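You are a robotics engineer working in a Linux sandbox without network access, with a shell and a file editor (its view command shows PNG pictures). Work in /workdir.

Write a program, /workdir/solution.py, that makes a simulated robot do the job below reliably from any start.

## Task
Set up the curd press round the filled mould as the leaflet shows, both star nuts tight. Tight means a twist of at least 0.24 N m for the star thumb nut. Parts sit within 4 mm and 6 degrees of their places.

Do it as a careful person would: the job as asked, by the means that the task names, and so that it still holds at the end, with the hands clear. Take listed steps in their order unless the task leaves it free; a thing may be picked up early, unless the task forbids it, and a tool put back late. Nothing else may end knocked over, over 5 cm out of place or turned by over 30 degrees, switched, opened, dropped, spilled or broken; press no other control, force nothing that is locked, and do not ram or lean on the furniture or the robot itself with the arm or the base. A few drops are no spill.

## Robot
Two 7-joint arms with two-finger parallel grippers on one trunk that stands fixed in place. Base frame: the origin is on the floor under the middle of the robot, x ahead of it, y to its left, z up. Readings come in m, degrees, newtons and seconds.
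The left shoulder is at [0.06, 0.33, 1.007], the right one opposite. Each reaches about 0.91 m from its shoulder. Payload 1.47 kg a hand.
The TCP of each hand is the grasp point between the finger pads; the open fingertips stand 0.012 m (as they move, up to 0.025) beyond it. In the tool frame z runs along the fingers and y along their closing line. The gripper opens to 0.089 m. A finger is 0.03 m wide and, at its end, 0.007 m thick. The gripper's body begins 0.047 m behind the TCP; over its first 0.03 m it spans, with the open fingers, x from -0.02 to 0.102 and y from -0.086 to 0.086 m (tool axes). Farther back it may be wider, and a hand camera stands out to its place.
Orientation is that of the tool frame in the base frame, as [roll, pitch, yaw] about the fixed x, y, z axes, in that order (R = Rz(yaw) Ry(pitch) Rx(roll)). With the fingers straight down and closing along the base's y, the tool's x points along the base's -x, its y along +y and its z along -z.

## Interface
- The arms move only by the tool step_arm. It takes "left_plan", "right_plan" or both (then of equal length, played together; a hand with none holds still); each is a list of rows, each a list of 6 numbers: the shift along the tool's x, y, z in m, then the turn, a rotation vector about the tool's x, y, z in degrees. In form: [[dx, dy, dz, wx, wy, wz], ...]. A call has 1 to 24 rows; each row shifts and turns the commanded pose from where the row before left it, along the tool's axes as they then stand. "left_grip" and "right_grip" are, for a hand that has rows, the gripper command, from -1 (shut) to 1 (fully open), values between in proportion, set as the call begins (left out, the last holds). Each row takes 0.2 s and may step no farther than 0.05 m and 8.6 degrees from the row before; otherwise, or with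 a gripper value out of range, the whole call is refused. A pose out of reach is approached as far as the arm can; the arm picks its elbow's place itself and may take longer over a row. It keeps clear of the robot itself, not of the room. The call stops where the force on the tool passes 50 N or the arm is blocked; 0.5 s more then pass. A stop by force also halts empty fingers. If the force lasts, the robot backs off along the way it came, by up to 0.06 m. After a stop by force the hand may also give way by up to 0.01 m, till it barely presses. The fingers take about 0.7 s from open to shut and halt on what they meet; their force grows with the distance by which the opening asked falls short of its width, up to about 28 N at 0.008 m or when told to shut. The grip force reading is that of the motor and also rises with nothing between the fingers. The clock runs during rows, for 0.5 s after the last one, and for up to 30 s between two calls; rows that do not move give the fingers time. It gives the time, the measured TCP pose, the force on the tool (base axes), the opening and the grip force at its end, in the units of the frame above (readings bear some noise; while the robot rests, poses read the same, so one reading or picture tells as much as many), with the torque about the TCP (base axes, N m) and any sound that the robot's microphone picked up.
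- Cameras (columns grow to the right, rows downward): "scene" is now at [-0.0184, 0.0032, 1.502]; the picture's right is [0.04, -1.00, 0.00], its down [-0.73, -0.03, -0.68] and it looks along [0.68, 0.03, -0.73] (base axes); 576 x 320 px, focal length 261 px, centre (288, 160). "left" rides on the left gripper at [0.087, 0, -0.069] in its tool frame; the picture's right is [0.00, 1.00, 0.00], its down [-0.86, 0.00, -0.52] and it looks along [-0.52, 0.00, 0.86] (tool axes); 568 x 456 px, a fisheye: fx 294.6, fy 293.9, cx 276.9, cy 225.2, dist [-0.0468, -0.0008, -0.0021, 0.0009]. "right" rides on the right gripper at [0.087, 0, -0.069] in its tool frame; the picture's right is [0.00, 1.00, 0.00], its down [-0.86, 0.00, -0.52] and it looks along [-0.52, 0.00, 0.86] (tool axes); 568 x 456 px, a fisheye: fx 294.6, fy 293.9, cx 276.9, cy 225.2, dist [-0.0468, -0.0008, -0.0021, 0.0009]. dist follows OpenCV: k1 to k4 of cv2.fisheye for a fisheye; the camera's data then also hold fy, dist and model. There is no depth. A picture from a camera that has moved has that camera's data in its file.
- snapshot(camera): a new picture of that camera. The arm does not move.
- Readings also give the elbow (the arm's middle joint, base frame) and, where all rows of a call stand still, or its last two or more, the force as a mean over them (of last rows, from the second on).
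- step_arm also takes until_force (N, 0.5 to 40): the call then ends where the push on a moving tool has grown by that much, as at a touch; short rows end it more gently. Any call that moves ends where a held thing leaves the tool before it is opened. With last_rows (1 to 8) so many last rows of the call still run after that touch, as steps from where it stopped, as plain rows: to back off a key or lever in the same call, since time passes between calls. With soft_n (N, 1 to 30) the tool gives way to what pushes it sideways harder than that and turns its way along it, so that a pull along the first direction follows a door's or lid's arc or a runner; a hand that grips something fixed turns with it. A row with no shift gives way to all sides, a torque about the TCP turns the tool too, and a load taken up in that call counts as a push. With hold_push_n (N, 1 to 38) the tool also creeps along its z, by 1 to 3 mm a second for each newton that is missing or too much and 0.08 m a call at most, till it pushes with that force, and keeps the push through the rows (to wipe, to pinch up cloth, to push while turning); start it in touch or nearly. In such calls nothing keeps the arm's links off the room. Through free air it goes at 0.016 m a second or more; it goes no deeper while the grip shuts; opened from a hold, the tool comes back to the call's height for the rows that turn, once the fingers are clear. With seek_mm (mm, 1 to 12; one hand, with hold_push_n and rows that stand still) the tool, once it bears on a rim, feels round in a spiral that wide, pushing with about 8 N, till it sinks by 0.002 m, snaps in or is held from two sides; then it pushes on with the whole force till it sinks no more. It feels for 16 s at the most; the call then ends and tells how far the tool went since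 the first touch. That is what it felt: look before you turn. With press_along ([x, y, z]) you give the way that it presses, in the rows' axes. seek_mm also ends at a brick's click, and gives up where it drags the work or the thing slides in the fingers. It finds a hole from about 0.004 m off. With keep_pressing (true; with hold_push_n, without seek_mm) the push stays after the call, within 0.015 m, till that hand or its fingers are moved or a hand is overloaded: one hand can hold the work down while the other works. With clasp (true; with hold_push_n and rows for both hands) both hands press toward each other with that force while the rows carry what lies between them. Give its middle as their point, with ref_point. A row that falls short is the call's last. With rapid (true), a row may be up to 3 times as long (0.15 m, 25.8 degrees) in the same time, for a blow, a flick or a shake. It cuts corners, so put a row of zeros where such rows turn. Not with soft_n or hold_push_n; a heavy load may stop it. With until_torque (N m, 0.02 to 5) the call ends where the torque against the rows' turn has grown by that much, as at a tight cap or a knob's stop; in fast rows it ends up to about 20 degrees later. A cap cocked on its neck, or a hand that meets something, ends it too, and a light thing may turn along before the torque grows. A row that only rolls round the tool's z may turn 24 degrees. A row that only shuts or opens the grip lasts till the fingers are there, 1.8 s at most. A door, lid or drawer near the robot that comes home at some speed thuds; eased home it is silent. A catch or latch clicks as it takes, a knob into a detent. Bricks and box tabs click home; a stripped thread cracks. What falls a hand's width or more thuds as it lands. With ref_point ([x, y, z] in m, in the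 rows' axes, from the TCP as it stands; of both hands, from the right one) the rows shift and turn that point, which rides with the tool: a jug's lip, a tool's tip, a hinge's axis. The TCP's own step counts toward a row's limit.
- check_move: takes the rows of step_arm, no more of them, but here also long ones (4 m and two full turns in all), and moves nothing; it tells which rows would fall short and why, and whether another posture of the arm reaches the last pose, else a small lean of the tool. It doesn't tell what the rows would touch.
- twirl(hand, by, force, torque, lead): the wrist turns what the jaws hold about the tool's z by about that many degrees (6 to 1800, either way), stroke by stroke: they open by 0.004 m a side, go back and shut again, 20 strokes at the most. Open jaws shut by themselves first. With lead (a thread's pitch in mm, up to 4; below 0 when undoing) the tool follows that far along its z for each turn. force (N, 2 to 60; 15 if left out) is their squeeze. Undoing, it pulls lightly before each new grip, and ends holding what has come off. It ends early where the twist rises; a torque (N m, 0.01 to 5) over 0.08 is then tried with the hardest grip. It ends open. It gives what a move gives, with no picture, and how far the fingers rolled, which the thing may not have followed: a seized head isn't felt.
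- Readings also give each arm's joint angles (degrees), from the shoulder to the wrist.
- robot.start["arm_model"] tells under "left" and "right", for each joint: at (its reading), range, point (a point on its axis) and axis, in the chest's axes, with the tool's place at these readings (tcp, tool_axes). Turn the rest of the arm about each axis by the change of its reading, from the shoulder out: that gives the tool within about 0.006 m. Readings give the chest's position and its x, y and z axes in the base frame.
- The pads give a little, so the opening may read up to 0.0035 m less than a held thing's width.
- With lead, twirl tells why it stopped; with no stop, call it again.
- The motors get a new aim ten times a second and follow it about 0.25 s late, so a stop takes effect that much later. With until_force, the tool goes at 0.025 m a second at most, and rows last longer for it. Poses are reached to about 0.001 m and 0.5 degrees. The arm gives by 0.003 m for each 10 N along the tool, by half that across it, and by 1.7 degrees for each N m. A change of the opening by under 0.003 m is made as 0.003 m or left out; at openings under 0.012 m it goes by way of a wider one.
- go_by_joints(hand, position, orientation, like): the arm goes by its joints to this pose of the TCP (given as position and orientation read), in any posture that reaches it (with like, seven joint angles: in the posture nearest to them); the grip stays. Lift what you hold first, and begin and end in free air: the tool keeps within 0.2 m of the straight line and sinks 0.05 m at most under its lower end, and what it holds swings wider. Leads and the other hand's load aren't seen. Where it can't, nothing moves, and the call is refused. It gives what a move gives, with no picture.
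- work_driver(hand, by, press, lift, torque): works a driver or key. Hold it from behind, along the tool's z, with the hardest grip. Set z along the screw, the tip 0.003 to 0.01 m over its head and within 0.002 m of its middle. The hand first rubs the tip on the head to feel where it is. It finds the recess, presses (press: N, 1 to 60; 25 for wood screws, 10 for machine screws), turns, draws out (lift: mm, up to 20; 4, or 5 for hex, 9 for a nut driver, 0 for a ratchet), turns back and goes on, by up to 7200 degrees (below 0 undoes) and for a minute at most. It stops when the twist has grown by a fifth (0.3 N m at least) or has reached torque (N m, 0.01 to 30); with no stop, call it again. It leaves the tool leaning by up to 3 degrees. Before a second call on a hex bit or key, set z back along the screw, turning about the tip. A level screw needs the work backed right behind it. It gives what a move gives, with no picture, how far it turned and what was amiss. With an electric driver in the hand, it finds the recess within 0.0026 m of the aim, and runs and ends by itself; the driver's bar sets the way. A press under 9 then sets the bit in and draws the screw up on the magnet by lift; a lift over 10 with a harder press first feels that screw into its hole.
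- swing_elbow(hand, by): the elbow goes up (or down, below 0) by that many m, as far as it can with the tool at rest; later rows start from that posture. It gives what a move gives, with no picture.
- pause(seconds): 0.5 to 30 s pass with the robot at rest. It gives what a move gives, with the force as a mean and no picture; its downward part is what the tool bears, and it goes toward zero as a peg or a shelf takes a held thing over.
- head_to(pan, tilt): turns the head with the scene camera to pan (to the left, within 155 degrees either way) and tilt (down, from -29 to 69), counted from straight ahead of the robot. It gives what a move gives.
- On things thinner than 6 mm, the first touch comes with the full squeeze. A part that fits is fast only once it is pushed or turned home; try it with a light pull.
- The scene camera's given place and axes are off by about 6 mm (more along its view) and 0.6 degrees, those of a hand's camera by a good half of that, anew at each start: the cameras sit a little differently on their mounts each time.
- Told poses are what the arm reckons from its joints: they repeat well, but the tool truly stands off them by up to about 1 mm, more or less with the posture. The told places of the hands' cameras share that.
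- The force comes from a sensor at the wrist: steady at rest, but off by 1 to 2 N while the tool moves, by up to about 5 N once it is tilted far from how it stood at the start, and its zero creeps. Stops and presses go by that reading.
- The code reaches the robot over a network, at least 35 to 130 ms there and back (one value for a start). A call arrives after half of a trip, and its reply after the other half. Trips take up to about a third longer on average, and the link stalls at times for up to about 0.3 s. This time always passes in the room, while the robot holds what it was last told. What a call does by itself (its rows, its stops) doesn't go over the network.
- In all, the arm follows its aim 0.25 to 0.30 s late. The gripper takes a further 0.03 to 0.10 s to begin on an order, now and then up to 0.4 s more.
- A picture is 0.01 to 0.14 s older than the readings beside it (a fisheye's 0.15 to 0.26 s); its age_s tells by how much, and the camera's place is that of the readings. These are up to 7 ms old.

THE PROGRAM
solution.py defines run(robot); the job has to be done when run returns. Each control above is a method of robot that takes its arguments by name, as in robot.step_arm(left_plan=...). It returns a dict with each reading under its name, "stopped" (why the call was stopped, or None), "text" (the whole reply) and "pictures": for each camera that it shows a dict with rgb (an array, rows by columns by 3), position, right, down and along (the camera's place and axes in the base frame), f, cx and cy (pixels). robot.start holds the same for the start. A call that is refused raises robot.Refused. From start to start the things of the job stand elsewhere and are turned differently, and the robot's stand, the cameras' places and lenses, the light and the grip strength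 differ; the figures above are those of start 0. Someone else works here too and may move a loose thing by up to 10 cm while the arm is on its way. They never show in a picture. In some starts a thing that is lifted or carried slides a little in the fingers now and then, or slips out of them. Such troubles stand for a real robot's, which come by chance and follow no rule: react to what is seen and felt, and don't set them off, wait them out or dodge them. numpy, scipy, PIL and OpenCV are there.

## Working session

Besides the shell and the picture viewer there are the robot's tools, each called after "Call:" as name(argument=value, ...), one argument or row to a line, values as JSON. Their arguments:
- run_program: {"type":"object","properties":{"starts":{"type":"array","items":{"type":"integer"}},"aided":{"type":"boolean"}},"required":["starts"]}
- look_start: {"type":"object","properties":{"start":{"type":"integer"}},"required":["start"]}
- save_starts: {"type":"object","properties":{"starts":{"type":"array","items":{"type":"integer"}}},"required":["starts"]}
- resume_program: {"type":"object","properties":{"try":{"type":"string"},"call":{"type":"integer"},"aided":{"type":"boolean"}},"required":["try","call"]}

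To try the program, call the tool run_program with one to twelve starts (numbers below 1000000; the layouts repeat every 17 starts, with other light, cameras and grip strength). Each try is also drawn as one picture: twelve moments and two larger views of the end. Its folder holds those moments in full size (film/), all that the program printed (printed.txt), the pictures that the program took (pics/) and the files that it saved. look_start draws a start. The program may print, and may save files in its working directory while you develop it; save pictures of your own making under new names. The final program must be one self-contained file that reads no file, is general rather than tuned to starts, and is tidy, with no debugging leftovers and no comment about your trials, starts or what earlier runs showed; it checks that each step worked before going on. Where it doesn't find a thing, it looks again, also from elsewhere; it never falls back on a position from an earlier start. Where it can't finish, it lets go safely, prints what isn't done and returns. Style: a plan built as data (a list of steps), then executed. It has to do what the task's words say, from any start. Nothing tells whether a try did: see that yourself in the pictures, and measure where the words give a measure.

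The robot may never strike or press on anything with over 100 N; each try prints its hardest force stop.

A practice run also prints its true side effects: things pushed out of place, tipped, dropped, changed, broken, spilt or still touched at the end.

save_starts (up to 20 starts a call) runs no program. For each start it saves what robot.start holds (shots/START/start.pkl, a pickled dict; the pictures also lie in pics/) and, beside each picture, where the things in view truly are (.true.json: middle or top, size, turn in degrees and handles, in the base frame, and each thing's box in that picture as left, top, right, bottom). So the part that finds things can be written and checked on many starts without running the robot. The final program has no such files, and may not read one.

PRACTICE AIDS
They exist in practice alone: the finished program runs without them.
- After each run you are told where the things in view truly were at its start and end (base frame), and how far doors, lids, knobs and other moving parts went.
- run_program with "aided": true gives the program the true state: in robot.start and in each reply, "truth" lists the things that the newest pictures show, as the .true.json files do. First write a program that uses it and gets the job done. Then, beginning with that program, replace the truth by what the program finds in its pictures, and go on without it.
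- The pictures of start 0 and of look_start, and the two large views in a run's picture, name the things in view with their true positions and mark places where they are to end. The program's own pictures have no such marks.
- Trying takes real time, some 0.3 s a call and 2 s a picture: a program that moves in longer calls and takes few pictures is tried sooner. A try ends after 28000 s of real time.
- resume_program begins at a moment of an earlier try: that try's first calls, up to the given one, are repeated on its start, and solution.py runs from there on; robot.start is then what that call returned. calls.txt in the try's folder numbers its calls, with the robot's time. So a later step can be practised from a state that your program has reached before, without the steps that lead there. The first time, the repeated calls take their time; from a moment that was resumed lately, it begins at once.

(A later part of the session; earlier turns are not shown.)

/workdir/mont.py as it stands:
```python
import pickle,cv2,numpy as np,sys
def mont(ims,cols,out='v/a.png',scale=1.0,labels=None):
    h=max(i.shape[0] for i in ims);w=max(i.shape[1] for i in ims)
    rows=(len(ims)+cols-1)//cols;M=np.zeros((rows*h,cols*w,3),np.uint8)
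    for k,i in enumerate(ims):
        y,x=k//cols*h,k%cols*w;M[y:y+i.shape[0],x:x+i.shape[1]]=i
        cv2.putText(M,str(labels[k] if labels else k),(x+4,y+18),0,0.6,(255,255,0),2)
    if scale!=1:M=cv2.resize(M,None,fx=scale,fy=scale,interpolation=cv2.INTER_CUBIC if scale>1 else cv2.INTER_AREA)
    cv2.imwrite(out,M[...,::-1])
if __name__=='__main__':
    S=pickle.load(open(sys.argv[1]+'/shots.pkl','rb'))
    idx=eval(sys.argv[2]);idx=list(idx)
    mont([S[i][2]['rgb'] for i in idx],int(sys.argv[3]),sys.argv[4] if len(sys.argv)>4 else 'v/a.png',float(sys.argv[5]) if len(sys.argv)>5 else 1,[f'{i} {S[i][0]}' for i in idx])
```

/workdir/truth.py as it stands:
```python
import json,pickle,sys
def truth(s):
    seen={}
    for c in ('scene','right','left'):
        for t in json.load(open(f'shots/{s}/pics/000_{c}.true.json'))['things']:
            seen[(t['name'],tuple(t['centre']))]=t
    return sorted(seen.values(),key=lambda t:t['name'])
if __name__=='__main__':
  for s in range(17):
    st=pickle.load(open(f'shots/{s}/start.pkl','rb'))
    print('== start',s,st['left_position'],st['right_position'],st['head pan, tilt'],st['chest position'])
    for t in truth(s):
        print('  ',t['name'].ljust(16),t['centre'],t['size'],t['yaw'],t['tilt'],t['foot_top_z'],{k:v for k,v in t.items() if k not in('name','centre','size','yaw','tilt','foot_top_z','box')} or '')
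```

```bash
cd /workdir && cat src/g_job.py
```

```text
# ---------------------------------------------------------------- the job

LANDMARKS = ("board", "base", "bar", "mould", "tray", "follower")
SMALL_PARTS = ("stand", "block", "nut", "nut", "collar", "collar")
SURVEY_STATIONS = ((0.58, 0.46, 1.05, 20), (0.6, 0.29, 1.03, 20), (0.58, 0.12, 1.06, 20), (0.66, 0.13, 1.02, 15))
ATTEMPTS = 7
IN_HAND = (0.003, 0.001, 0.003, 2, 8, 2)
PITCH, TIGHT = 0.00125, 0.35
STROKE_ROW, ROWS_PER_LOBE = 360 / 42, 6
TURNING = Hold(0.036, 0.011, (-0.003,), 0, tilts=range(0, 51, 10))


@dataclass(frozen=True)
class Seat:
    """A part's place: how far along the rods' line and how high over the base's underside, how deep the
    part enters it, and by how much its height may be off when it is home."""
    kind: str
    offset: float
    height: float
    entry: float
    slack: float = 0.004

    @property
    def hover(self):
        return max(self.entry + 0.012, 0.03)


class Job:
    def __init__(self, robot):
        self.scene = Scene()
        self.hands = [Hand(robot, side, self.scene) for side in ("left", "right")]
        self.hand = self.hands[0]
        self.errors = Trouble, robot.Refused
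        self.surveys = 0

    def use(self, hand):
        """Makes a hand the working one, with the other out of its way."""
        if hand is not self.hand:
            self.hand.park()
        self.hand = hand
        return hand

    def recover(self):
        """Leaves the working hand empty, open and clear."""
        hand = self.hand
        if hand.grasp:
            try:
                self.put_aside()
            except self.errors:
                if hand.grasp:
                    hand.sink(hand.aim[2, 3] - TABLE_TOP, 3)
                    self.release(LIFT)
        elif hand.clearance(hand.aim[None], hand_balls(FULL_OPENING), self.scene.parts)[0] < 0.005:
            hand.set_fingers(hand.opening + 0.008)
            hand.rise(0.03)

    def persist(self, action, *arguments):
        """Repeats an action, starting afresh after each trouble, till it tells that its aim is met."""
        reason = "it never came right"
        for _ in range(ATTEMPTS):
            try:
                if action(self, *arguments):
                    return
            except self.errors as trouble:
                reason = str(trouble)
                print(f"Trying again: {reason}.")
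                self.recover()
        raise Trouble(reason)

    # ---- looking

    def overview(self):
        """Pictures of the whole board from above by each hand, from other places each time."""
        swerve, views = (0, 25, -25)[self.surveys % 3], {}
        self.surveys += 1
        for hand in sorted(self.hands, key=lambda hand: hand is not self.hand):
            self.use(hand).set_fingers(FULL_OPENING)
            views[hand] = []
            for x, y, z, tilt in SURVEY_STATIONS:
                hand.travel(tool_at([x + abs(swerve) / 2000, y * hand.outward - 0.03, z, swerve, tilt, 0]))
                views[hand].append(hand.look())
        return views

    def discover(self, kinds, views):
        for kind in kinds:
            part = Part(kind, None)
            finds = self.scene.find(part, views)
            if not finds:
                raise Trouble(f"the {kind} was not found")
            part.pose = finds[0].pose
            self.scene.parts.append(part)

    def get_ready(self):
        for hand in self.hands:
            hand.unfold()
        return True

    def survey(self):
        """Calibrates the hands' cameras and finds all parts."""
        views = self.overview()
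        self.scene.parts.clear()
        fingers = {hand: spot_fingers(views[hand]) for hand in self.hands}
        for kinds in (LANDMARKS, SMALL_PARTS):
            for hand in self.hands:
                hand.mount = calibrate(fingers[hand], views[hand], self.scene.parts)
            self.discover(kinds, sum(views.values(), []))
        return True

    def resurvey(self):
        """Finds the press and the loose parts again after something has moved."""
        scene, views = self.scene, sum(self.overview().values(), [])
        if not scene.track_press(views):
            base, finds = scene.press[0], scene.find(scene.press[0], views)
            if finds:
                move = min(equivalents(base.shape, finds[0].pose) @ inverse(base.pose), key=lambda move: norm(turn_of(move)))
                for part in scene.press:
                    part.pose = move @ part.pose
        for part in sorted(scene.loose, key=lambda part: not scene.absent(part, views)):
            finds = scene.find(part, views)
            if finds and (norm(finds[0].pose[:3, 3] - part.pose[:3, 3]) > 0.012 or scene.absent(part, views)):
                part.pose = finds[0].pose

    def close_views(self, part):
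        """Yields ever more close pictures of a part, all those taken so far each time."""
        views = []
        for hand in sorted(self.hands, key=lambda hand: norm(hand.shoulder - part.middle) - 0.12 * (hand is self.hand)):
            for tool in hand.viewpoints(part):
                self.use(hand)
                if hand.route(hand.aim, tool, hand_balls(FULL_OPENING), hand.obstacles):
                    if hand.opening < FULL_OPENING - 0.003 and hand.clearance(hand.aim[None], hand_balls(FULL_OPENING), hand.obstacles) < 0.005:
                        hand.travel(tool)
                    hand.set_fingers(FULL_OPENING)
                    hand.travel(tool)
                    views.append(hand.look())
                    yield views
        raise Trouble(f"the {part.kind} can't be seen closely")

    def examine(self, part):
        """Finds out exactly how a part and its neighbours lie."""
        scene = self.scene
        for _ in range(4):
            expected = part.middle
            for views in itertools.islice(self.close_views(part), 2, 5):
                finds = scene.find(part, views, thorough=True)
                rivals = [find for find in finds if angle_between(find.pose[:3, 2], finds[0].pose[:3, 2]) > 25]
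                if not rivals or part.shape.reversible or rivals[0].evidence < 0.9 * finds[0].evidence:
                    break
            if finds:
                part.pose = finds[0].pose
            near = [other for other in scene.loose if other is not part and norm(other.middle - expected) < 0.2]
            if not finds or any(scene.absent(other, views) for other in near):
                self.resurvey()
            elif norm(part.middle - expected) < 0.03:
                for other in near:
                    if norm(other.middle - part.middle) < other.shape.bound + part.shape.bound + 0.04:
                        scene.refine(other, views, scene.parts, 0.003)
                return views
        raise Trouble(f"the {part.kind} was not found again")

    def follow_held(self, view):
        """Fits the held part's pose in the fingers to a picture."""
        hand, part = self.hand, self.hand.grasp.part
        axes, ray = hand.tool[:3, :3], (part.middle - view.eye) / norm(part.middle - view.eye)
        plane = np.array([axes[:, 1] / 3, np.cross(axes[:, 1], ray)])
        sweep(part, [view], self.scene.parts, 0.006, np.outer([0, -4, 4, -9, 9], axes[:, 1]), plane, stride=1)
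        if 0 < part.shape.period < 180:
            sweep(part, [view], self.scene.parts, 0.001, spins(part))
        fit([part], [view], self.scene.parts, IN_HAND, axes=axes)
        hand.grasp.tool = inverse(part.pose) @ hand.tool

    # ---- taking and putting

    def take(self, transfer):
        hand, grasp, part = self.use(transfer.arm), transfer.grasp, transfer.grasp.part
        hand.set_fingers(grasp.opening)
        hand.travel(shifted(transfer.take, UP * LIFT))
        view = hand.look()
        sweep(part, [view], self.scene.parts, 0.004)
        fit([part], [view], self.scene.parts, (0.002, 0.002, 0, 0, 0, 1.5))
        if likeness(part, [view], self.scene.parts)[0] < LEAST_LIKENESS:
            raise Trouble(f"the {part.kind} is no longer where it was")
        hand.settle(shifted(part.pose @ grasp.tool, UP * LIFT))
        hand.sink(LIFT, 4)
        if hand.tool[2, 3] - (part.pose @ grasp.tool)[2, 3] > 0.003:
            raise Trouble(f"the fingers met something on their way to the {part.kind}")
        hand.set_fingers(0)
        if abs(hand.opening - grasp.width) > min(0.005, 0.6 * grasp.width):
            hand.set_fingers(grasp.opening)
            raise Trouble(f"the fingers did not get a good hold of the {part.kind}")
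        hand.grasp = grasp
        hand.rise(LIFT)
        self.follow_held(hand.look())

    def approach(self, goal, hover, like):
        """The tool's pose over a goal for the held part, turned as near to a given pose as can be."""
        hand, grasp = self.hand, self.hand.grasp
        leaves = shifted(equivalents(grasp.part.shape, goal) @ grasp.tool, UP * grasp.fall)
        costs = hand.descent_costs(leaves, hover - grasp.fall, grasp, hand.obstacles, margin=-0.002)
        costs += norm(turn_of(leaves @ inverse(like)), axis=1) / 10
        if np.isinf(costs.min()):
            raise Trouble(f"the {grasp.part.kind} can't be put in its place as it is held")
        return shifted(leaves[costs.argmin()], UP * (hover - grasp.fall))

    def release(self, height):
        hand, grasp = self.hand, self.hand.grasp
        hand.grasp = None
        grasp.part.pose = shifted(grasp.part.pose, -UP * grasp.fall)
        hand.set_fingers(grasp.opening)
        hand.rise(height - grasp.fall)

    def place_of(self, seat):
        """The pose of a part in its seat: on the middle of what carries it, leaning to the press's own middle."""
        place, carrier = self.scene.press[0].pose @ pose((seat.offset, 0, seat.height)), self.scene.press[-1]
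        if seat.kind not in ROCKING:
            astray = (carrier.pose - place)[:3, 3] * [1, 1, 0]
            place = shifted(place, astray * max(0, 1 - 0.0007 / (norm(astray) + 1e-9)))
        return place

    def line_up(self, seat):
        """Holds the part exactly over its seat, going by pictures that show both."""
        hand = self.hand
        for _ in range(3):
            view = hand.look()
            self.follow_held(view)
            if not self.scene.track_press([view], (0.004, 0.004, 0.0005, 0, 0, 2)):
                raise Trouble("the press is no longer where it was")
            place = self.place_of(seat)
            miss = norm((hand.grasp.part.middle - place[:3, 3])[:2])
            hand.settle(self.approach(place, seat.hover, hand.tool))
            if miss < 0.002:
                break

    def insert(self, seat, like):
        hand, grasp = self.hand, self.hand.grasp
        hand.travel(self.approach(self.place_of(seat), seat.hover, like))

        def excess():
            return grasp.part.middle[2] - grasp.part.shape.height / 2 - grasp.fall - self.place_of(seat)[2, 3]

        for _ in range(3):
            self.line_up(seat)
            for push in range(2):
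                if excess() > seat.slack:
                    hand.sink(excess() + 0.003 * (not grasp.fall), 3)
            if excess() > seat.slack:
                hand.seek()
            if excess() < seat.slack:
                return self.release(seat.hover)
            hand.rise(seat.hover - grasp.fall - excess())
        raise Trouble(f"the {seat.kind} would not go home")

    def free_spots(self, part):
        """Upright poses on the board with room around them, the handiest first."""
        board, others = self.scene.parts[0], self.scene.besides(part, self.scene.parts[0])
        places = carry(board.pose, lattice(np.arange(-0.14, 0.141, 0.02), np.arange(-0.36, 0.361, 0.03), 0.011).reshape(-1, 3))
        spots = upright(places, 0 * places[:, 0])
        points = carry(spots, part.shape.rims[::2])
        room = np.min([other.distance(points).min(1) for other in others], 0)
        flat = (np.abs(self.scene.level(points) - BOARD_TOP) < 0.003).all(1)
        worth = np.where(flat & (room > 0.008), np.minimum(room, 0.04) - 0.1 * norm(places - part.middle, axis=1) - 0.1 * places[:, 0], -np.inf)
        while np.isfinite(worth.max()):
            yield spots[worth.argmax()]
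            worth[norm(places - places[worth.argmax()], axis=1) < 0.05] = -np.inf

    def set_down(self, spot, like):
        hand = self.hand
        hand.travel(self.approach(spot, LIFT, like))
        hand.sink(LIFT - hand.grasp.fall + 0.003, 3)
        self.release(LIFT)

    def put_aside(self):
        hand, grasp = self.hand, self.hand.grasp
        for spot in self.free_spots(grasp.part):
            leaves = shifted(equivalents(grasp.part.shape, spot) @ grasp.tool, UP * grasp.fall)
            if np.isfinite(hand.descent_costs(leaves, LIFT - grasp.fall, grasp, hand.obstacles)).any():
                return self.set_down(spot, hand.tool)
        raise Trouble(f"there is no room to put the {grasp.part.kind} down")

    def make_way(self, part, seat):
        """Moves the part itself, or a neighbour that bars the fingers, to a spot from where the job can go on."""
        scene, place = self.scene, self.place_of(seat)
        neighbours = sorted(scene.loose, key=lambda other: norm(other.middle - part.middle))[1:3]
        blockers = [other for other in neighbours if plan_transfer(self.hands, part, place, seat.hover, scene.besides(part, other))]
        for mover in [part, *blockers]:
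            for spot in itertools.islice(self.free_spots(mover), 8):
                moved = Part(mover.kind, spot)
                then = [moved, *scene.besides(mover)]
                taken = moved if mover is part else part
                if plan_transfer(self.hands, taken, place, seat.hover, [other for other in then if other is not taken]):
                    if mover is not part:
                        self.examine(mover)
                    transfer = plan_transfer(self.hands, mover, spot, LIFT, scene.besides(mover))
                    if transfer:
                        self.take(transfer)
                        return self.set_down(spot, transfer.leave)
        raise Trouble(f"the {part.kind} can't be taken as it lies")

    def sits(self, part, seat):
        """Whether the part, as last seen, is home in its seat."""
        place = self.scene.press[0].pose @ pose((seat.offset, 0, seat.height))
        place = min(equivalents(part.shape, place), key=lambda frame: norm(turn_of(frame @ inverse(part.pose))))
        misses = carry(part.pose, part.shape.rims) - carry(place, part.shape.rims)
        turn_miss = norm(turn_of(place @ inverse(part.pose))) if part.shape.period == 180 else 0
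        return norm(misses.mean(0)[:2]) < 0.0036 and np.abs(misses[:, 2]).max() < seat.slack + 0.001 and turn_miss < 5

    def mount(self, seat):
        """Brings a part to its seat; tells whether it is seen to be home."""
        scene, place = self.scene, self.place_of(seat)
        part = min((part for part in scene.loose if part.kind == seat.kind),
                   key=lambda part: (norm(part.middle - place[:3, 3]) > 0.03, part.tilt))
        views = self.examine(part)
        if norm(part.middle - place[:3, 3]) < 0.05:
            scene.track_press(views)
        if not self.sits(part, seat):
            transfer = plan_transfer(self.hands, part, place, seat.hover, scene.besides(part))
            if not transfer:
                return self.make_way(part, seat)
            self.take(transfer)
            self.insert(seat, transfer.leave)
            self.review(part)
        part.seated = self.sits(part, seat)
        if part.seated:
            scene.parts.append(scene.parts.pop(scene.parts.index(part)))
        return part.seated

    def review(self, part):
        """Looks at a part on the press from two sides, and brings it and the press up to date."""
        scene = self.scene
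        views = next(itertools.islice(self.close_views(part), 1, None))
        if not scene.track_press(views):
            self.resurvey()
            raise Trouble("the press is no longer where it was")
        for other in scene.press:
            if other.kind == "bar":
                fit([other], views, scene.parts, (0.001, 0.001, 0.001, 3, 3, 0.5), (8, 6, 4, 3, 2))
        scene.refine(part, views, scene.parts, 0.005)
        if likeness(part, views, scene.parts)[0] < LEAST_LIKENESS:
            raise Trouble(f"the {part.kind} is not where it was put")

    # ---- turning the nuts

    def plan_stroke(self, nut):
        """The hand and the tool poses, about the nut's middle, of the longest clockwise stroke that is clear."""
        options, others = [], self.scene.besides(nut)
        centre = upright(nut.middle - UP * nut.shape.height / 2)
        for hand, tilt in itertools.product(self.hands, TURNING.tilts):
            headings = bearing(nut.middle - hand.shoulder) - STROKE_ROW * np.arange(-16, 17)
            tools = centre @ upright((0, 0, 0), headings) @ TURNING.tool((0, 0, 0), TURNING.lows[0], tilt)
            able = hand.reaches(tools, -0.003) & hand.reaches(shifted(tools, UP * 0.03), -0.001)
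            able &= hand.clearance(shifted(tools, -UP * 0.006), hand_balls(TURNING.width + TURNING.play), others) > 0.001
            for lobes in range(1, 5):
                rows = lobes * ROWS_PER_LOBE
                for first in range(len(tools) - rows):
                    if able[first:first + rows + 1].all():
                        cost = 3 / lobes + (tilt / 45) ** 2 + abs(first + rows / 2 - 16) / 20 + 0.2 * (hand is not self.hand)
                        options.append((cost, hand, tools[first:first + rows + 1]))
        if not options:
            raise Trouble("a nut can't be reached to turn it")
        return min(options, key=lambda option: option[0])[1:]

    def wind(self, nut, most):
        """Turns a nut down by at most so many degrees; gives how far it turned and whether it came tight."""
        self.review(nut)
        hand, stroke = self.plan_stroke(nut)
        self.use(hand).set_fingers(TURNING.width + TURNING.play)
        hand.travel(shifted(stroke[0], UP * 0.03))
        before, view = nut.middle, hand.look()
        sweep(nut, [view], self.scene.parts, 0.003, spins(nut))
        fit([nut], [view], self.scene.parts, (0.002, 0.002, 0, 0, 0, 5))
        stroke = shifted(stroke, nut.middle - before)
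        hand.settle(shifted(stroke[0], UP * 0.03))
        hand.sink(0.03, 4)
        if hand.tool[2, 3] - stroke[0, 2, 3] > 0.005:
            raise Trouble("the fingers met something on their way to a nut")
        lead = np.outer(np.arange(len(stroke)), -UP * PITCH * STROKE_ROW / 360)
        turned, tight = 0, False
        while turned < most and not tight:
            hand.settle(stroke[0])
            hand.set_fingers(0)
            if abs(hand.opening - TURNING.width) > 0.004:
                raise Trouble("the fingers did not get a good hold of a nut")
            stop = hand.play(shifted(stroke, lead)[1:], until_torque=TIGHT)
            tight = bool(stop) and "torque" in stop
            rows = norm(turn_of(stroke @ inverse(hand.tool)), axis=1).argmin()
            turned, stroke = turned + rows * STROKE_ROW, shifted(stroke, lead[rows])
            nut.pose = shifted(nut.pose, lead[rows])
            hand.set_fingers(TURNING.width + TURNING.play)
            if stop and not tight:
                raise Trouble(f"turning a nut was stopped: {stop}")
            if turned < most and not tight:
                hand.play(stroke[-2::-1])
        hand.rise(0.03)
        return turned, tight

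    def run_down(self):
        """Turns the first nut most of the way down, so that the bar stays level when the second comes tight."""
        self.wind(self.scene.named("nut")[0], 5 * 360)
        return True

    def tighten(self):
        """Turns the nuts in turn; tells whether both were tight without the other having moved since."""
        still = 0
        for nut in self.scene.named("nut")[::-1] * 4:
            turned, tight = self.wind(nut, 8 * 360)
            still = (still + 1 if turned < 45 else 1) * tight
            if still == 2:
                return True
        return False

    def finish(self):
        for hand in self.hands:
            hand.park()
        return True


PLAN = [
    ("bring the arms into posture", Job.get_ready),
    ("find the parts", Job.survey),
    ("put the tray between the base's pins", Job.mount, Seat("tray", 0, 0.028, 0.008)),
    ("put the draining stand in the tray", Job.mount, Seat("stand", 0, 0.032, 0.012)),
    ("put the mould in the stand", Job.mount, Seat("mould", 0, 0.0395, 0.0145)),
    ("put the follower on the curd", Job.mount, Seat("follower", 0, 0.083, 0.0215)),
    ("put the block over the follower's knob", Job.mount, Seat("block", 0, 0.093, 0.024)),
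    ("put the cross bar over the rods", Job.mount, Seat("bar", 0, 0.135, 0.051, 0.005)),
    ("put a collar on the first rod", Job.mount, Seat("collar", ROD_OFFSET, 0.153, 0.033, 0.01)),
    ("put a collar on the second rod", Job.mount, Seat("collar", -ROD_OFFSET, 0.153, 0.033, 0.01)),
    ("put a star nut on the first rod", Job.mount, Seat("nut", ROD_OFFSET, 0.174, 0.0114, 0.005)),
    ("put a star nut on the second rod", Job.mount, Seat("nut", -ROD_OFFSET, 0.174, 0.0114, 0.005)),
    ("run the first nut down", Job.run_down),
    ("tighten both nuts", Job.tighten),
    ("take the hands clear", Job.finish),
]


def run(robot):
    job = Job(robot)
    for index, (_, *step) in enumerate(PLAN):
        try:
            job.persist(*step)
        except job.errors as trouble:
            print(f"Giving up: {trouble}. Not done: {'; '.join(name for name, *_ in PLAN[index:-1])}.")
            with contextlib.suppress(*job.errors):
                job.recover()
                job.finish()
            return
    print("The press is set up and both nuts are tight.")
```

```bash
cd /workdir && cat build.sh dbg.py dev.py q2.py
```

```text
#!/bin/bash
# dev build: build.sh ["python line appended"]; final build: cat src/*.py > solution.py
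cd /workdir; cat src/*.py dbg.py > solution.py; echo "$1" >> solution.py; python3 -c "exec(open('solution.py').read())" && echo built


# ---- development hooks (not part of the final file)
import pickle, time, traceback, sys, os
np.set_printoptions(precision=4, suppress=True, linewidth=200)
CALLS, META, NOW = [], [], {'t': 0, 'n': 0, 'job': None, 'truth': None}
KIND={'press base':'base','whey tray':'tray','draining stand':'stand','cheese mould':'mould','follower disc':'follower','pressure block':'block','cross bar':'bar','brass collar':'collar','star thumb nut':'nut'}
def log(*a):
    with open('log.txt', 'a') as f: print(f"{NOW['n']:4d} {NOW['t']:6.1f}", *a, file=f)
class Spy:
    def __init__(s, r): s.r = r; s.start = r.start; s.Refused = r.Refused
    def __getattr__(s, k):
        def call(**kw):
            NOW['n'] += 1
            try: rep = getattr(s.r, k)(**kw)
            except s.r.Refused as e: log('REFUSED', k, e); raise
            NOW['t'] = rep.get('time', NOW['t'])
            if 'time' in rep: NOW['rep'] = {a: b for a, b in rep.items() if a != 'pictures'}
            CALLS.append((NOW['n'], k, kw, {a: b for a, b in rep.items() if a not in ('pictures', 'truth')}))
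            if k == 'snapshot': NOW['truth'] = rep.get('truth'); NOW['pic'] = {a: b for a, b in rep['pictures'][kw['camera']].items() if a != 'rgb'}
            h = 'left' if any(a.startswith('left') for a in kw) else 'right'
            if rep.get('stopped') or 'seek_mm' in kw or 'until_torque' in kw:
                log('   stop', h[0], np.array(rep[h + '_position']), 'F', rep[h + '_force'], 'T', rep[h + '_wrist_torque'], 'w', rep[h + '_opening'], (rep['stopped'] or '')[:170].replace('stopped in ', '').replace('the force on the tool changed by as much as was asked', 'force').split(';')[0])
            if rep.get('sound') or 'sound' in rep.get('text', ''): log('   SOUND', [l for l in rep['text'].split('\n') if 'sound' in l])
            return rep
        return call
def descr(p):
    if p.pose is None: return p.kind
    s = f"{p.kind} {p.middle} t{p.tilt:.0f}@{bearing(p.pose[:3,2]):.0f}" + (f" y{bearing(p.pose[:3,0]):.1f}" if p.shape.period == 180 else '')
    T = [t for t in NOW['truth'] or [] if KIND.get(t['name']) == p.kind]
    if T:
        t = min(T, key=lambda t: norm(t['centre'] - p.middle)); s += f" [true-est {((t['centre'] - p.middle) * 1e3).round(1)} t{t['tilt']}" + (f" y{t['yaw']}]" if p.shape.period == 180 else ']')
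    return s
def hook(cls, name, before=None, after=None):
    f = getattr(cls, name)
    def g(self, *a, **k):
        if before: before(self, *a, **k)
        r = f(self, *a, **k)
        if after: after(self, r, *a, **k)
        return r
    setattr(cls, name, g)
def looked(h, v):
    META.append(dict(n=NOW['n'], side=h.side, pic=NOW['pic'], tool=h.tool, opening=h.opening, mount=h.mount, shade=h.board_shade, truth=NOW['truth'],
                     parts=[(p.kind, p.pose, p.seated) for p in h.scene.parts], held=h.grasp and h.scene.parts.index(h.grasp.part), caller=sys._getframe(2).f_code.co_name))
    pickle.dump(META, open('meta.pkl', 'wb'))
hook(Hand, 'look', after=looked)
hook(Job, 'survey', after=lambda j, r: [log(' found', descr(p)) for p in j.scene.parts])
hook(Job, 'resurvey', before=lambda j: log('RESURVEY'), after=lambda j, r: [log(' found', descr(p)) for p in j.scene.loose])
hook(Job, 'examine', after=lambda j, r, p: log(' examined', len(r), descr(p), f"like {likeness(p, r, j.scene.parts)[0]:.2f}"))
hook(Job, 'take', before=lambda j, t: log(' take', t.arm.side, station_of(t.take).round(3), '->', station_of(t.leave).round(3), 'fall', t.grasp.fall))
hook(Job, 'follow_held', before=lambda j, v: NOW.update(g=j.hand.grasp.tool),
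     after=lambda j, r, v: log('  held', descr(j.hand.grasp.part), 'w', j.hand.opening, 'd', ((inverse(j.hand.grasp.tool) - inverse(NOW['g']))[:3, 3] * 1e3).round(1), turn_of(inverse(j.hand.grasp.tool) @ NOW['g']).round(1), f"m {match(j.hand.grasp.part, [v], j.scene.parts)[0]:.2f}"))
hook(Scene, 'track_press', before=lambda s, *a: NOW.update(b=s.press[0].pose), after=lambda s, r, v, *a: log('  press', r, ((s.press[0].pose - NOW['b'])[:3, 3] * 1e3).round(1), f"m {match(s.press[0], v, s.parts)[0]:.2f}", descr(s.press[0])))
hook(Job, 'release', before=lambda j, h: log('  release', descr(j.hand.grasp.part), 'rel', (carry(inverse(j.scene.press[0].pose), j.hand.grasp.part.pose[:3, 3]) * 1e3).round(1)))
hook(Job, 'review', after=lambda j, r, p: log(' review', descr(p), 'rel', (carry(inverse(j.scene.press[0].pose), p.pose[:3, 3]) * 1e3).round(1)))
hook(Job, 'wind', after=lambda j, r, p, m: log(' wound', r, descr(p)))
hook(Job, 'plan_stroke', after=lambda j, r, p: log(' stroke', r[0].side, len(r[1]), station_of(r[1][0]).round(3)))
hook(Job, 'make_way', before=lambda j, *a: log('MAKE WAY'))
hook(Job, 'recover', before=lambda j: log('TROUBLE', sys.exc_info()[1]))
_persist = Job.persist
def persist(j, action, *a):
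    i = [tuple(s[1:]) for s in PLAN].index((action, *a))
    if i < FIRST: return
    if i == FIRST and STATE:
        parts, mounts, active = pickle.load(open(STATE, 'rb'))[i]
        j.scene.parts[:] = [Part(*p) for p in parts]; j.hand = j.hands[active]
        for h, m in zip(j.hands, mounts): h.mount = m
    if i > LAST and i != len(PLAN) - 1: return
    STATES[i] = ([(p.kind, p.pose, p.seated) for p in j.scene.parts], [h.mount for h in j.hands], j.hands.index(j.hand)); pickle.dump(STATES, open('states.pkl', 'wb'))
    log('==', i, PLAN[i][0]); _persist(j, action, *a)
Job.persist = persist
FIRST, LAST, STATE, STATES = 0, 99, None, {}
_run = run
def run(robot):
    try: _run(Spy(robot))
    except Exception: log(traceback.format_exc()); print(traceback.format_exc()[-600:])
    pickle.dump(CALLS, open('calls.pkl', 'wb'))
    log('END cpu', round(time.process_time()))
import glob,pickle,time,sys
exec(''.join(open(f).read() for f in sorted(glob.glob('/workdir/src/*.py'))))
from mont import mont
from truth import truth
np.set_printoptions(precision=4,suppress=True,linewidth=170)
KIND={'press base':'base','whey tray':'tray','draining stand':'stand','cheese mould':'mould','follower disc':'follower','pressure block':'block','cross bar':'bar','brass collar':'collar','star thumb nut':'nut'}
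def tool_of(rd,h): return pose(rd[h+'_position'],Rotation.from_euler('xyz',rd[h+'_orientation'],degrees=True).as_matrix())
def mkview(s,mount=None,sc=None):
    tag,h,pic,rd=s;v=View(pic,tool_of(rd,h),rd[h+'_opening'],pose() if mount is None else mount);v.h=h;v.tag=tag;v.rgb=pic['rgb'];v.balance((sc or Scene()).bare_board(),np.float32([.16,.26,5]));return v
def load(run): return pickle.load(open(f'/workdir/runs/{run}/shots.pkl','rb'))
def survey(s): return load(f'007_start{s}' if s<9 else f'008_start{s}')
def calibrated(s,joint=True,cache={}):
    import os
    S=survey(s);f=f'/workdir/cal/{s}_{joint}.pkl'
    if os.path.exists(f): M=pickle.load(open(f,'rb'))
    else:
        M={};V=[mkview(x) for x in S];F={}
        for h in('right','left'): vs=[v for v in V if v.h==h];F[h]=spot_fingers(vs);M[h]=(calibrate(F[h],vs,[]),0)
        if joint:
            P=[p for p in true_parts(s) if p.kind=='board' or p.true['tilt']<2]
            for p in P: vs=facing(p,V);sweep(p,vs,P,0.006,spins(p.shape));fit([p],vs,P,LEVEL)
            for h in F: M[h]=(calibrate(F[h],[v for v in V if v.h==h],[p for p in P if p.kind in CAL]),0)
        os.makedirs('/workdir/cal',exist_ok=True);pickle.dump(M,open(f,'wb'))
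    return [mkview(x,M[x[1]][0]) for x in S],M
CAL=('board','base','bar','mould','tray','follower')
def true_parts(s):
    out=[]
    for t in truth(s):
        if t['name'] in KIND:
            k=KIND[t['name']];p=Part(k,upright([*t['centre'][:2],0.773 if k=='bar' else 0.761],t['yaw']));p.true=t;out.append(p)
    bar=[p for p in out if p.kind=='bar'][0]
    return [Part('board',upright([bar.pose[0,3]+0.035,bar.pose[1,3]+0.208,0.75]))]+out
def draw(view,parts,others=(),scale=2,crop=None,extra=None,gamma=0.8):
    im=cv2.resize((255*(view.rgb/255.)**gamma).astype('uint8'),None,fx=scale,fy=scale,interpolation=cv2.INTER_CUBIC)
    P=[view.project(view.outline(p,others)[0]) for p in parts]+([view.project(extra)] if extra is not None else [])
    for px in P:
        for u in px: cv2.circle(im,tuple(int(c) for c in (u+0.5)*scale-0.5+0.5),1,(255,0,255),-1)
    if crop:
        c=view.project(parts[0].middle) if crop[0] is None else np.array(crop[0]);r=crop[1]
        im=cv2.getRectSubPix(im,(int(2*r*scale),int(2*r*scale)),tuple(float(int(x)) for x in c*scale))
    return im

def classmap(v):
    pal=np.array([(170,150,110),(150,50,30),(255,230,150),(255,180,0),(0,200,0),(0,80,255),(0,0,0),(255,255,255)],float)
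    m=np.dstack(list(v.colours.values()));return ((m@pal+(1-m.sum(2))[...,None]*[255,0,255])*(0.5+0.5*v.free[...,None])).clip(0,255).astype('uint8')

def resid(view,part,others):
    """mean outward residual (mm) of each ring of the part"""
    out=[]
    for n,pr in enumerate(part.shape.prisms):
        for e in pr.edges:
            if e=='S': continue
            P,T=pr.outline(pr.wall if e in 'tb' else 0,pr.top if e in 'Tt' else pr.bottom)
            P,T=carry(part.pose,P),T@part.pose[:3,:3].T;ok=view.sees(P,[part,*view.screens(part,others)])
            if ok.sum()<4: continue
            P,T=P[ok],T[ok];px,nr,L,fl=view.trace(P,T);miss,w=view.nearest_edges(px,nr,3)
            o=np.cross(T,part.pose[:3,2]);o/=norm(o,axis=1,keepdims=True);g=np.einsum('ni,nij,nj->n',o,fl,nr)*1e-3
            out.append(f'{n}{e}:{(w*g*miss).sum()/(w*g*g).sum():+.2f}({w.mean():.1f})')
    return ' '.join(out)

def meta(run):
    M=pickle.load(open(f'/workdir/runs/{run}/meta.pkl','rb'))
    F=sorted((f for f in glob.glob(f'/workdir/runs/{run}/pics/*.png') if '/000_' not in f),key=lambda f:int(f.split('/')[-1].split('_')[0]))
    for m,f in zip(M,F[-len(M):]): m['file']=f
    return M
def mview(m,mount=None):
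    f=m['file']
    pic=dict(m['pic'],rgb=cv2.imread(f)[...,::-1].copy())
    v=View(pic,m['tool'],m['opening'],m['mount'] if mount is None else mount);v.board_shade=m['shade'];v.rgb=pic['rgb'];v.h=m['side'];v.m=m;return v
def mscene(m):
    sc=Scene();sc.parts=[Part(*p) for p in m['parts']];return sc
def tmid(m,p):
    T=[t for t in m['truth'] or [] if KIND.get(t['name'])==p.kind]
    return min(T,key=lambda t:norm(t['centre']-p.middle)) if T else None
from dev import *
import os
def scene_of(s):
    return [Part(k,p) for k,p in pickle.load(open(f'/workdir/cal/scene{s}.pkl','rb'))]
class R: Refused=KeyError
def job_of(s):
    R.start=pickle.load(open(f'shots/{s}/start.pkl','rb'));j=Job(R);j.scene.parts+=scene_of(s);return j
if __name__=='__main__':
  for s in map(int,sys.argv[1:]):
    j=job_of(s);sc=j.scene;out=[];t0=time.time()
    for _,f,*a in PLAN:
        if not a: continue
        seat=a[0];k=seat.kind;goal=j.place_of(seat);p=min((p for p in sc.loose if p.kind==k),key=lambda p:p.tilt)
        nv=lambda:max(len(list(itertools.islice(h.viewpoints(p),5))) for h in j.hands)
        n0=nv();best=plan_transfer(j.hands,p,goal,seat.hover,sc.besides(p))
        a=best and best.arm
        p.pose=goal;p.seated=True;sc.parts.remove(p);sc.parts.append(p);n1=nv()
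        out.append((f'{k[:3]} {a.side[0]} t{station_of(best.take)[4]:.0f}/{station_of(best.leave)[4]:.0f}' if best else k.upper()+' NONE')+(f' v{n0}{n1}' if n0+n1<10 else ''))
    for n in sc.named('nut'):
        h,st=j.plan_stroke(n);out.append(f'{h.side[0]} {len(st)-1} t{station_of(st[0])[4]:.0f}')
    print(s,'|'.join(out),round(time.time()-t0),len(list(j.free_spots(p))),flush=True)
```

```bash
cd /workdir && export OMP_NUM_THREADS=1; (python3 q2.py 0 1 2 3 4 5 6 7 8 > o1.txt 2>&1 &  python3 q2.py 9 10 11 12 13 14 15 16 > o2.txt 2>&1; wait); cat o1.txt o2.txt
```

```text
0 tra r t20/20|sta l t20/20|MOULD NONE|fol r t20/20|blo r t20/20|bar l t45/45|col r t40/40|col r t20/20|nut r t40/40|nut r t20/20|l 12 t20|r 12 t20 21 53
1 tra r t20/20|sta l t40/40|mou l t30/30|fol r t10/10|blo r t20/20|bar r t15/15|col r t10/10|col r t30/30|nut r t20/20|nut r t30/30|r 24 t0|r 6 t30 9 55
2 tra r t20/20|sta l t22/20|mou l t10/10|fol r t10/10|blo r t10/10|bar r t15/15|col r t40/40|COLLAR NONE|nut r t40/40|nut r t35/40|r 6 t30|l 24 t0 8 53
3 tra l t10/10|sta l t20/20|mou l t20/20|fol r t20/20|blo r t20/20|bar r t15/15|col l t30/30|col r t10/10|nut r t40/40|nut r t20/20|l 6 t30|r 24 t0 11 51
4 tra l t0/0|sta l t0/0|mou l t10/10|fol r t20/20|blo r t20/20|bar r t15/15|col l t30/30|col l t20/20|nut r t40/40|nut r t20/20|l 6 t30|l 24 t0 8 59
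5 tra r t20/20|sta l t12/10|mou l t20/20|fol r t20/20|blo r t20/20|bar r t15/15|col r t40/40|col l t20/20|nut r t40/40|nut r t20/20|r 6 t40|l 24 t0 8 53
6 tra l t0/0|sta l t10/10|mou l t10/10|fol r t10/10|blo r t20/20|bar r t15/15|col r t40/40|col r t10/10|nut r t40/40|nut r t6/10|l 6 t30|l 24 t0 8 54
7 tra r t20/20|sta l t10/10|mou l t20/20|fol r t10/10|blo r t10/10|bar r t15/15|col r t30/30|col r t-0/50|nut r t30/30|nut r t-27/20|l 12 t30|r 24 t0 8 47
8 tra r t20/20|sta r t0/0|mou l t20/20|fol r t10/10|blo r t10/10|bar r t15/15|col r t10/10|col r t30/30|nut r t10/10|nut r t30/30|r 24 t0|r 6 t30 9 46
9 tra l t10/10|sta l t30/30|mou l t20/20|fol r t10/10|blo r t10/10|bar r t10/10|col r t10/10|col r t30/30|nut r t20/20|nut r t30/30|l 24 t0|r 12 t30 8 53
10 tra l t10/10|sta r t20/20|mou l t20/20|fol r t20/20|blo r t20/20|bar l t45/45|col l t20/20|col r t20/20|nut r t40/40|nut r t20/20|l 12 t20|r 12 t20 14 55
11 tra r t10/10|sta l t10/10|mou l t10/10|fol r t10/10|blo r t18/10|bar r t10/10|col l t20/20|col r t20/20|nut r t20/20|nut r t44/50|l 24 t0|r 24 t0 14 50
12 tra l t0/0|sta l t8/10|mou l t10/10|fol r t10/10|blo r t10/10|bar r t15/15|col r t60/60|col r t-5/50|nut r t20/20|nut r t10/10|l 24 t0|r 24 t0 14 50
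13 tra l t10/10|sta l t0/0|mou l t10/10|fol r t10/10|blo r t10/10|bar r t15/15|col r t20/20|col r t20/20|nut r t20/20|nut r t20/20|l 24 t0|r 12 t30 10 53
14 tra l t0/0|sta l t10/10|mou l t10/10|fol r t10/10|blo r t10/10|bar r t10/10|col r t30/30|col l t20/20|nut r t30/30|nut r t20/20|l 12 t30|l 24 t0 10 50
15 tra l t0/0|sta l t10/10|mou l t10/10|fol r t10/10|blo r t10/10|bar l t40/40|col r t30/30|col r t20/20|nut r t30/30|nut r t10/10|l 24 t0|r 18 t10 12 50
16 tra r t0/0|sta l t30/30|mou r t30/30|fol r t10/10|blo r t20/20|BAR NONE|col r t30/30|col r t10/10|nut r t30/30|nut r t20/20|l 12 t30|r 18 t20 10 50
```

```bash
cd /workdir && sed -n '100,175p' runs/018_start7/log.txt | cut -c1-200 | grep -v "press True"
```

```text
 433  653.2   held bar [ 0.692  -0.0349  0.9667] t0@72 y58.2 [true-est [ 2.  -1.1  0.3] t0 y58.0] w 0.0318 d [ 0.6 -1.6  0.1] [-0.1 -0.1 -0. ] m 0.89
 434  655.5    stop r [ 0.693  -0.0376  0.9747] F [-0.6, -0.3, -1.5] T [-0.01, -0.06, -0.03] w 0.0318 stopped in row 7 (right hand): the force on the tool changed by as much as was asked; the commande
 435  656.6    stop r [ 0.6929 -0.0376  0.975 ] F [-0.7, -0.4, -1.8] T [-0.04, -0.03, -0.03] w 0.0318 stopped in row 2 (right hand): the force on the tool changed by as much as was asked; the commande
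 436  668.3    stop r [ 0.6923 -0.0382  0.9249] F [-0.8, -0.3, -0.3] T [0.03, -0.11, -0.03] w 0.0318 stopped in row 3 (right hand): it sank and bears again, or is held from two sides; the commanded po
 436  668.3   release bar [ 0.6914 -0.036   0.9045] t0@127 y58.2 [true-est [ 2.6 -0.  62.5] t0 y58.0] rel [ -1.2  -0.2 136.3]
 446  682.2  review bar [ 0.6929 -0.0361  0.9032] t0@0 y58.3 [true-est [ 0.1 -0.9  1.8] t0 y58.0] rel [ -1.4  -0.5 135. ]
 446  682.2 == 8 put a collar on the first rod
 459  697.0  examined 3 collar [ 0.5526 -0.3174  0.768 ] t0@0 [true-est [ 0.4 -0.6  0. ] t0] like 0.70
 459  697.0  take right [ 0.549 -0.319  0.791 30.402 30.    -0.   ] -> [ 0.742  0.048  0.942 28.252 30.    -0.   ] fall 0.0
 472  716.1   held collar [ 0.5517 -0.3156  0.8183] t2@-148 [true-est [-0.7 -1.4 -5.3] t0] w 0.0196 d [ 4.5 -1.3 -2.8] [-0.   2.3  0. ] m 0.62
 472  716.1 TROUBLE the collar can't be put in its place as it is held
 473  721.3    stop r [ 0.548  -0.3202  0.7917] F [-0.9, 0.0, -0.7] T [0.02, -0.14, -0.04] w 0.0196 stopped in row 21 (right hand): the force on the tool changed by as much as was asked; the commanded
 473  721.3   release collar [ 0.5527 -0.3159  0.7731] t2@-150 [true-est [-1.7 -1.1 39.9] t0] rel [-312.9  -28.7    6.9]
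 487  736.4  examined 3 collar [ 0.5524 -0.3168  0.768 ] t0@0 [true-est [ 0.6 -0.2  0. ] t0] like 0.70
 487  736.4  take right [ 0.549 -0.319  0.791 30.239 30.    -0.   ] -> [ 0.742  0.048  0.942 28.252 30.    -0.   ] fall 0.0
 500  755.1   held collar [ 0.5517 -0.3153  0.8179] t3@-146 [true-est [-0.7 -1.7 -4.9] t0] w 0.0196 d [ 4.7 -1.4 -4.3] [ 0.   2.6 -0. ] m 0.59
 500  755.1 TROUBLE the collar can't be put in its place as it is held
 501  760.3    stop r [ 0.5474 -0.3184  0.7904] F [-0.6, 0.1, -0.7] T [0.01, -0.11, -0.04] w 0.0196 stopped in row 20 (right hand): the force on the tool changed by as much as was asked; the commanded
 501  760.3   release collar [ 0.5515 -0.3144  0.7733] t3@-146 [true-est [-0.5 -2.6 39.7] t0] rel [-312.1  -26.9    7. ]
 515  775.5  examined 3 collar [ 0.551  -0.3159  0.768 ] t0@0 [true-est [ 0.  -0.1  0. ] t0] like 0.74
 515  775.5  take right [ 0.547 -0.318  0.791 28.999 30.    -0.   ] -> [ 0.742  0.048  0.942 28.252 30.    -0.   ] fall 0.0
 526  792.8   held collar [ 0.5505 -0.3144  0.8179] t2@-127 [true-est [-0.5 -1.6 -4.9] t2] w 0.0185 d [ 2.8 -1.2 -2.9] [0.6 1.8 0.3] m 0.52
 526  792.8 TROUBLE the collar can't be put in its place as it is held
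 527  798.1    stop r [ 0.5476 -0.3175  0.7921] F [-0.7, 0.1, -0.5] T [-0.01, -0.12, -0.04] w 0.0185 stopped in row 21 (right hand): the force on the tool changed by as much as was asked; the commande
 527  798.1   release collar [ 0.5512 -0.3142  0.7728] t2@-126 [true-est [-1.2 -1.8 40.2] t2] rel [-312.2  -26.4    6.6]
 541  813.2  examined 3 collar [ 0.5504 -0.3148  0.768 ] t0@0 [true-est [ 0.6 -0.2  0. ] t0] like 0.70
 541  813.2  take right [ 0.547 -0.316  0.791 20.28  30.    -0.   ] -> [ 0.742  0.048  0.942 28.252 30.    -0.   ] fall 0.0
 553  831.1   held collar [ 0.5504 -0.3135  0.8152] t3@-169 [true-est [-0.4 -0.5 -3.2] t0] w 0.0192 d [ 2.8 -0.6 -2.2] [-0.2  3.4 -0.1] m 0.58
 553  831.1 TROUBLE the collar can't be put in its place as it is held
 554  836.4    stop r [ 0.5462 -0.316   0.7912] F [-0.5, 0.6, 0.0] T [-0.07, -0.07, -0.05] w 0.0189 stopped in row 21 (right hand): the force on the tool changed by as much as was asked; the commanded
 554  836.4   release collar [ 0.5507 -0.3138  0.7713] t3@-169 [true-est [-0.7 -0.2 40.7] t0] rel [-312.1  -26.     5. ]
 568  851.5  examined 3 collar [ 0.5506 -0.3143  0.768 ] t0@0 [true-est [0.4 0.3 0. ] t0] like 0.74
 568  851.5  take right [ 0.547 -0.316  0.791 20.146 30.    -0.   ] -> [ 0.742  0.048  0.942 28.252 30.    -0.   ] fall 0.0
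 577  867.0   held collar [ 0.5502 -0.3133  0.8144] t3@-164 [true-est [-0.2 -0.7 -1.4] t0] w 0.0185 d [ 1.3 -0.5 -1.7] [-0.4  3.1 -0.2] m 0.55
 582  875.6   held collar [0.7455 0.0523 0.9681] t2@29 [true-est [-1.5 -2.3 -6.1] t3] w 0.0185 d [ 3.3 -0.8 -3.2] [-0.1 -1.9 -0.1] m 0.63
 582  875.6 TROUBLE the collar can't be put in its place as it is held
 583  878.1    stop r [0.7424 0.049  0.9763] F [0.7, -0.6, 0.2] T [-0.09, -0.03, -0.04] w 0.0185 stopped in row 7 (right hand): the force on the tool changed by as much as was asked; the commanded pos
 583  878.1   release collar [0.7458 0.0525 0.9594] t1@37 [true-est [-1.8 -2.5  2.6] t3] rel [102.6   0.7 193.3]
 598  899.0 TROUBLE the right hand was stopped: the arm fell short
 611  913.3  examined 3 collar [ 0.5755 -0.4258  0.7617] t37@-91 [true-est [ 0.5 -0.2 -0.7] t38] like 0.55
 611  913.3  take right [  0.575  -0.437   0.782 -82.573  -6.983   6.106] -> [ 0.741  0.048  0.942 28.403 30.    -0.   ] fall 0.0
 621  929.8   held collar [ 0.5728 -0.433   0.8092] t38@-91 [true-est [ 1.2  7.  -3.2] t37] w 0.0196 d [ 3.8  1.2 -2.4] [-0.  -0.9 -0. ] m 0.74
 621  929.8 TROUBLE the collar can't be put in its place as it is held
 622  934.9    stop r [ 0.5728 -0.4399  0.783 ] F [0.1, 0.6, -0.5] T [-0.1, 0.02, -0.01] w 0.0196 stopped in row 20 (right hand): the force on the tool changed by as much as was asked; the commanded p
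 622  934.9   release collar [ 0.5728 -0.4334  0.7639] t38@-91 [true-est [ 1.2  7.4 42.1] t37] rel [-397.9 -104.4   -0.8]
 624  938.0 TROUBLE the collar can't be put in its place as it is held
 626  942.5 END cpu 83
```

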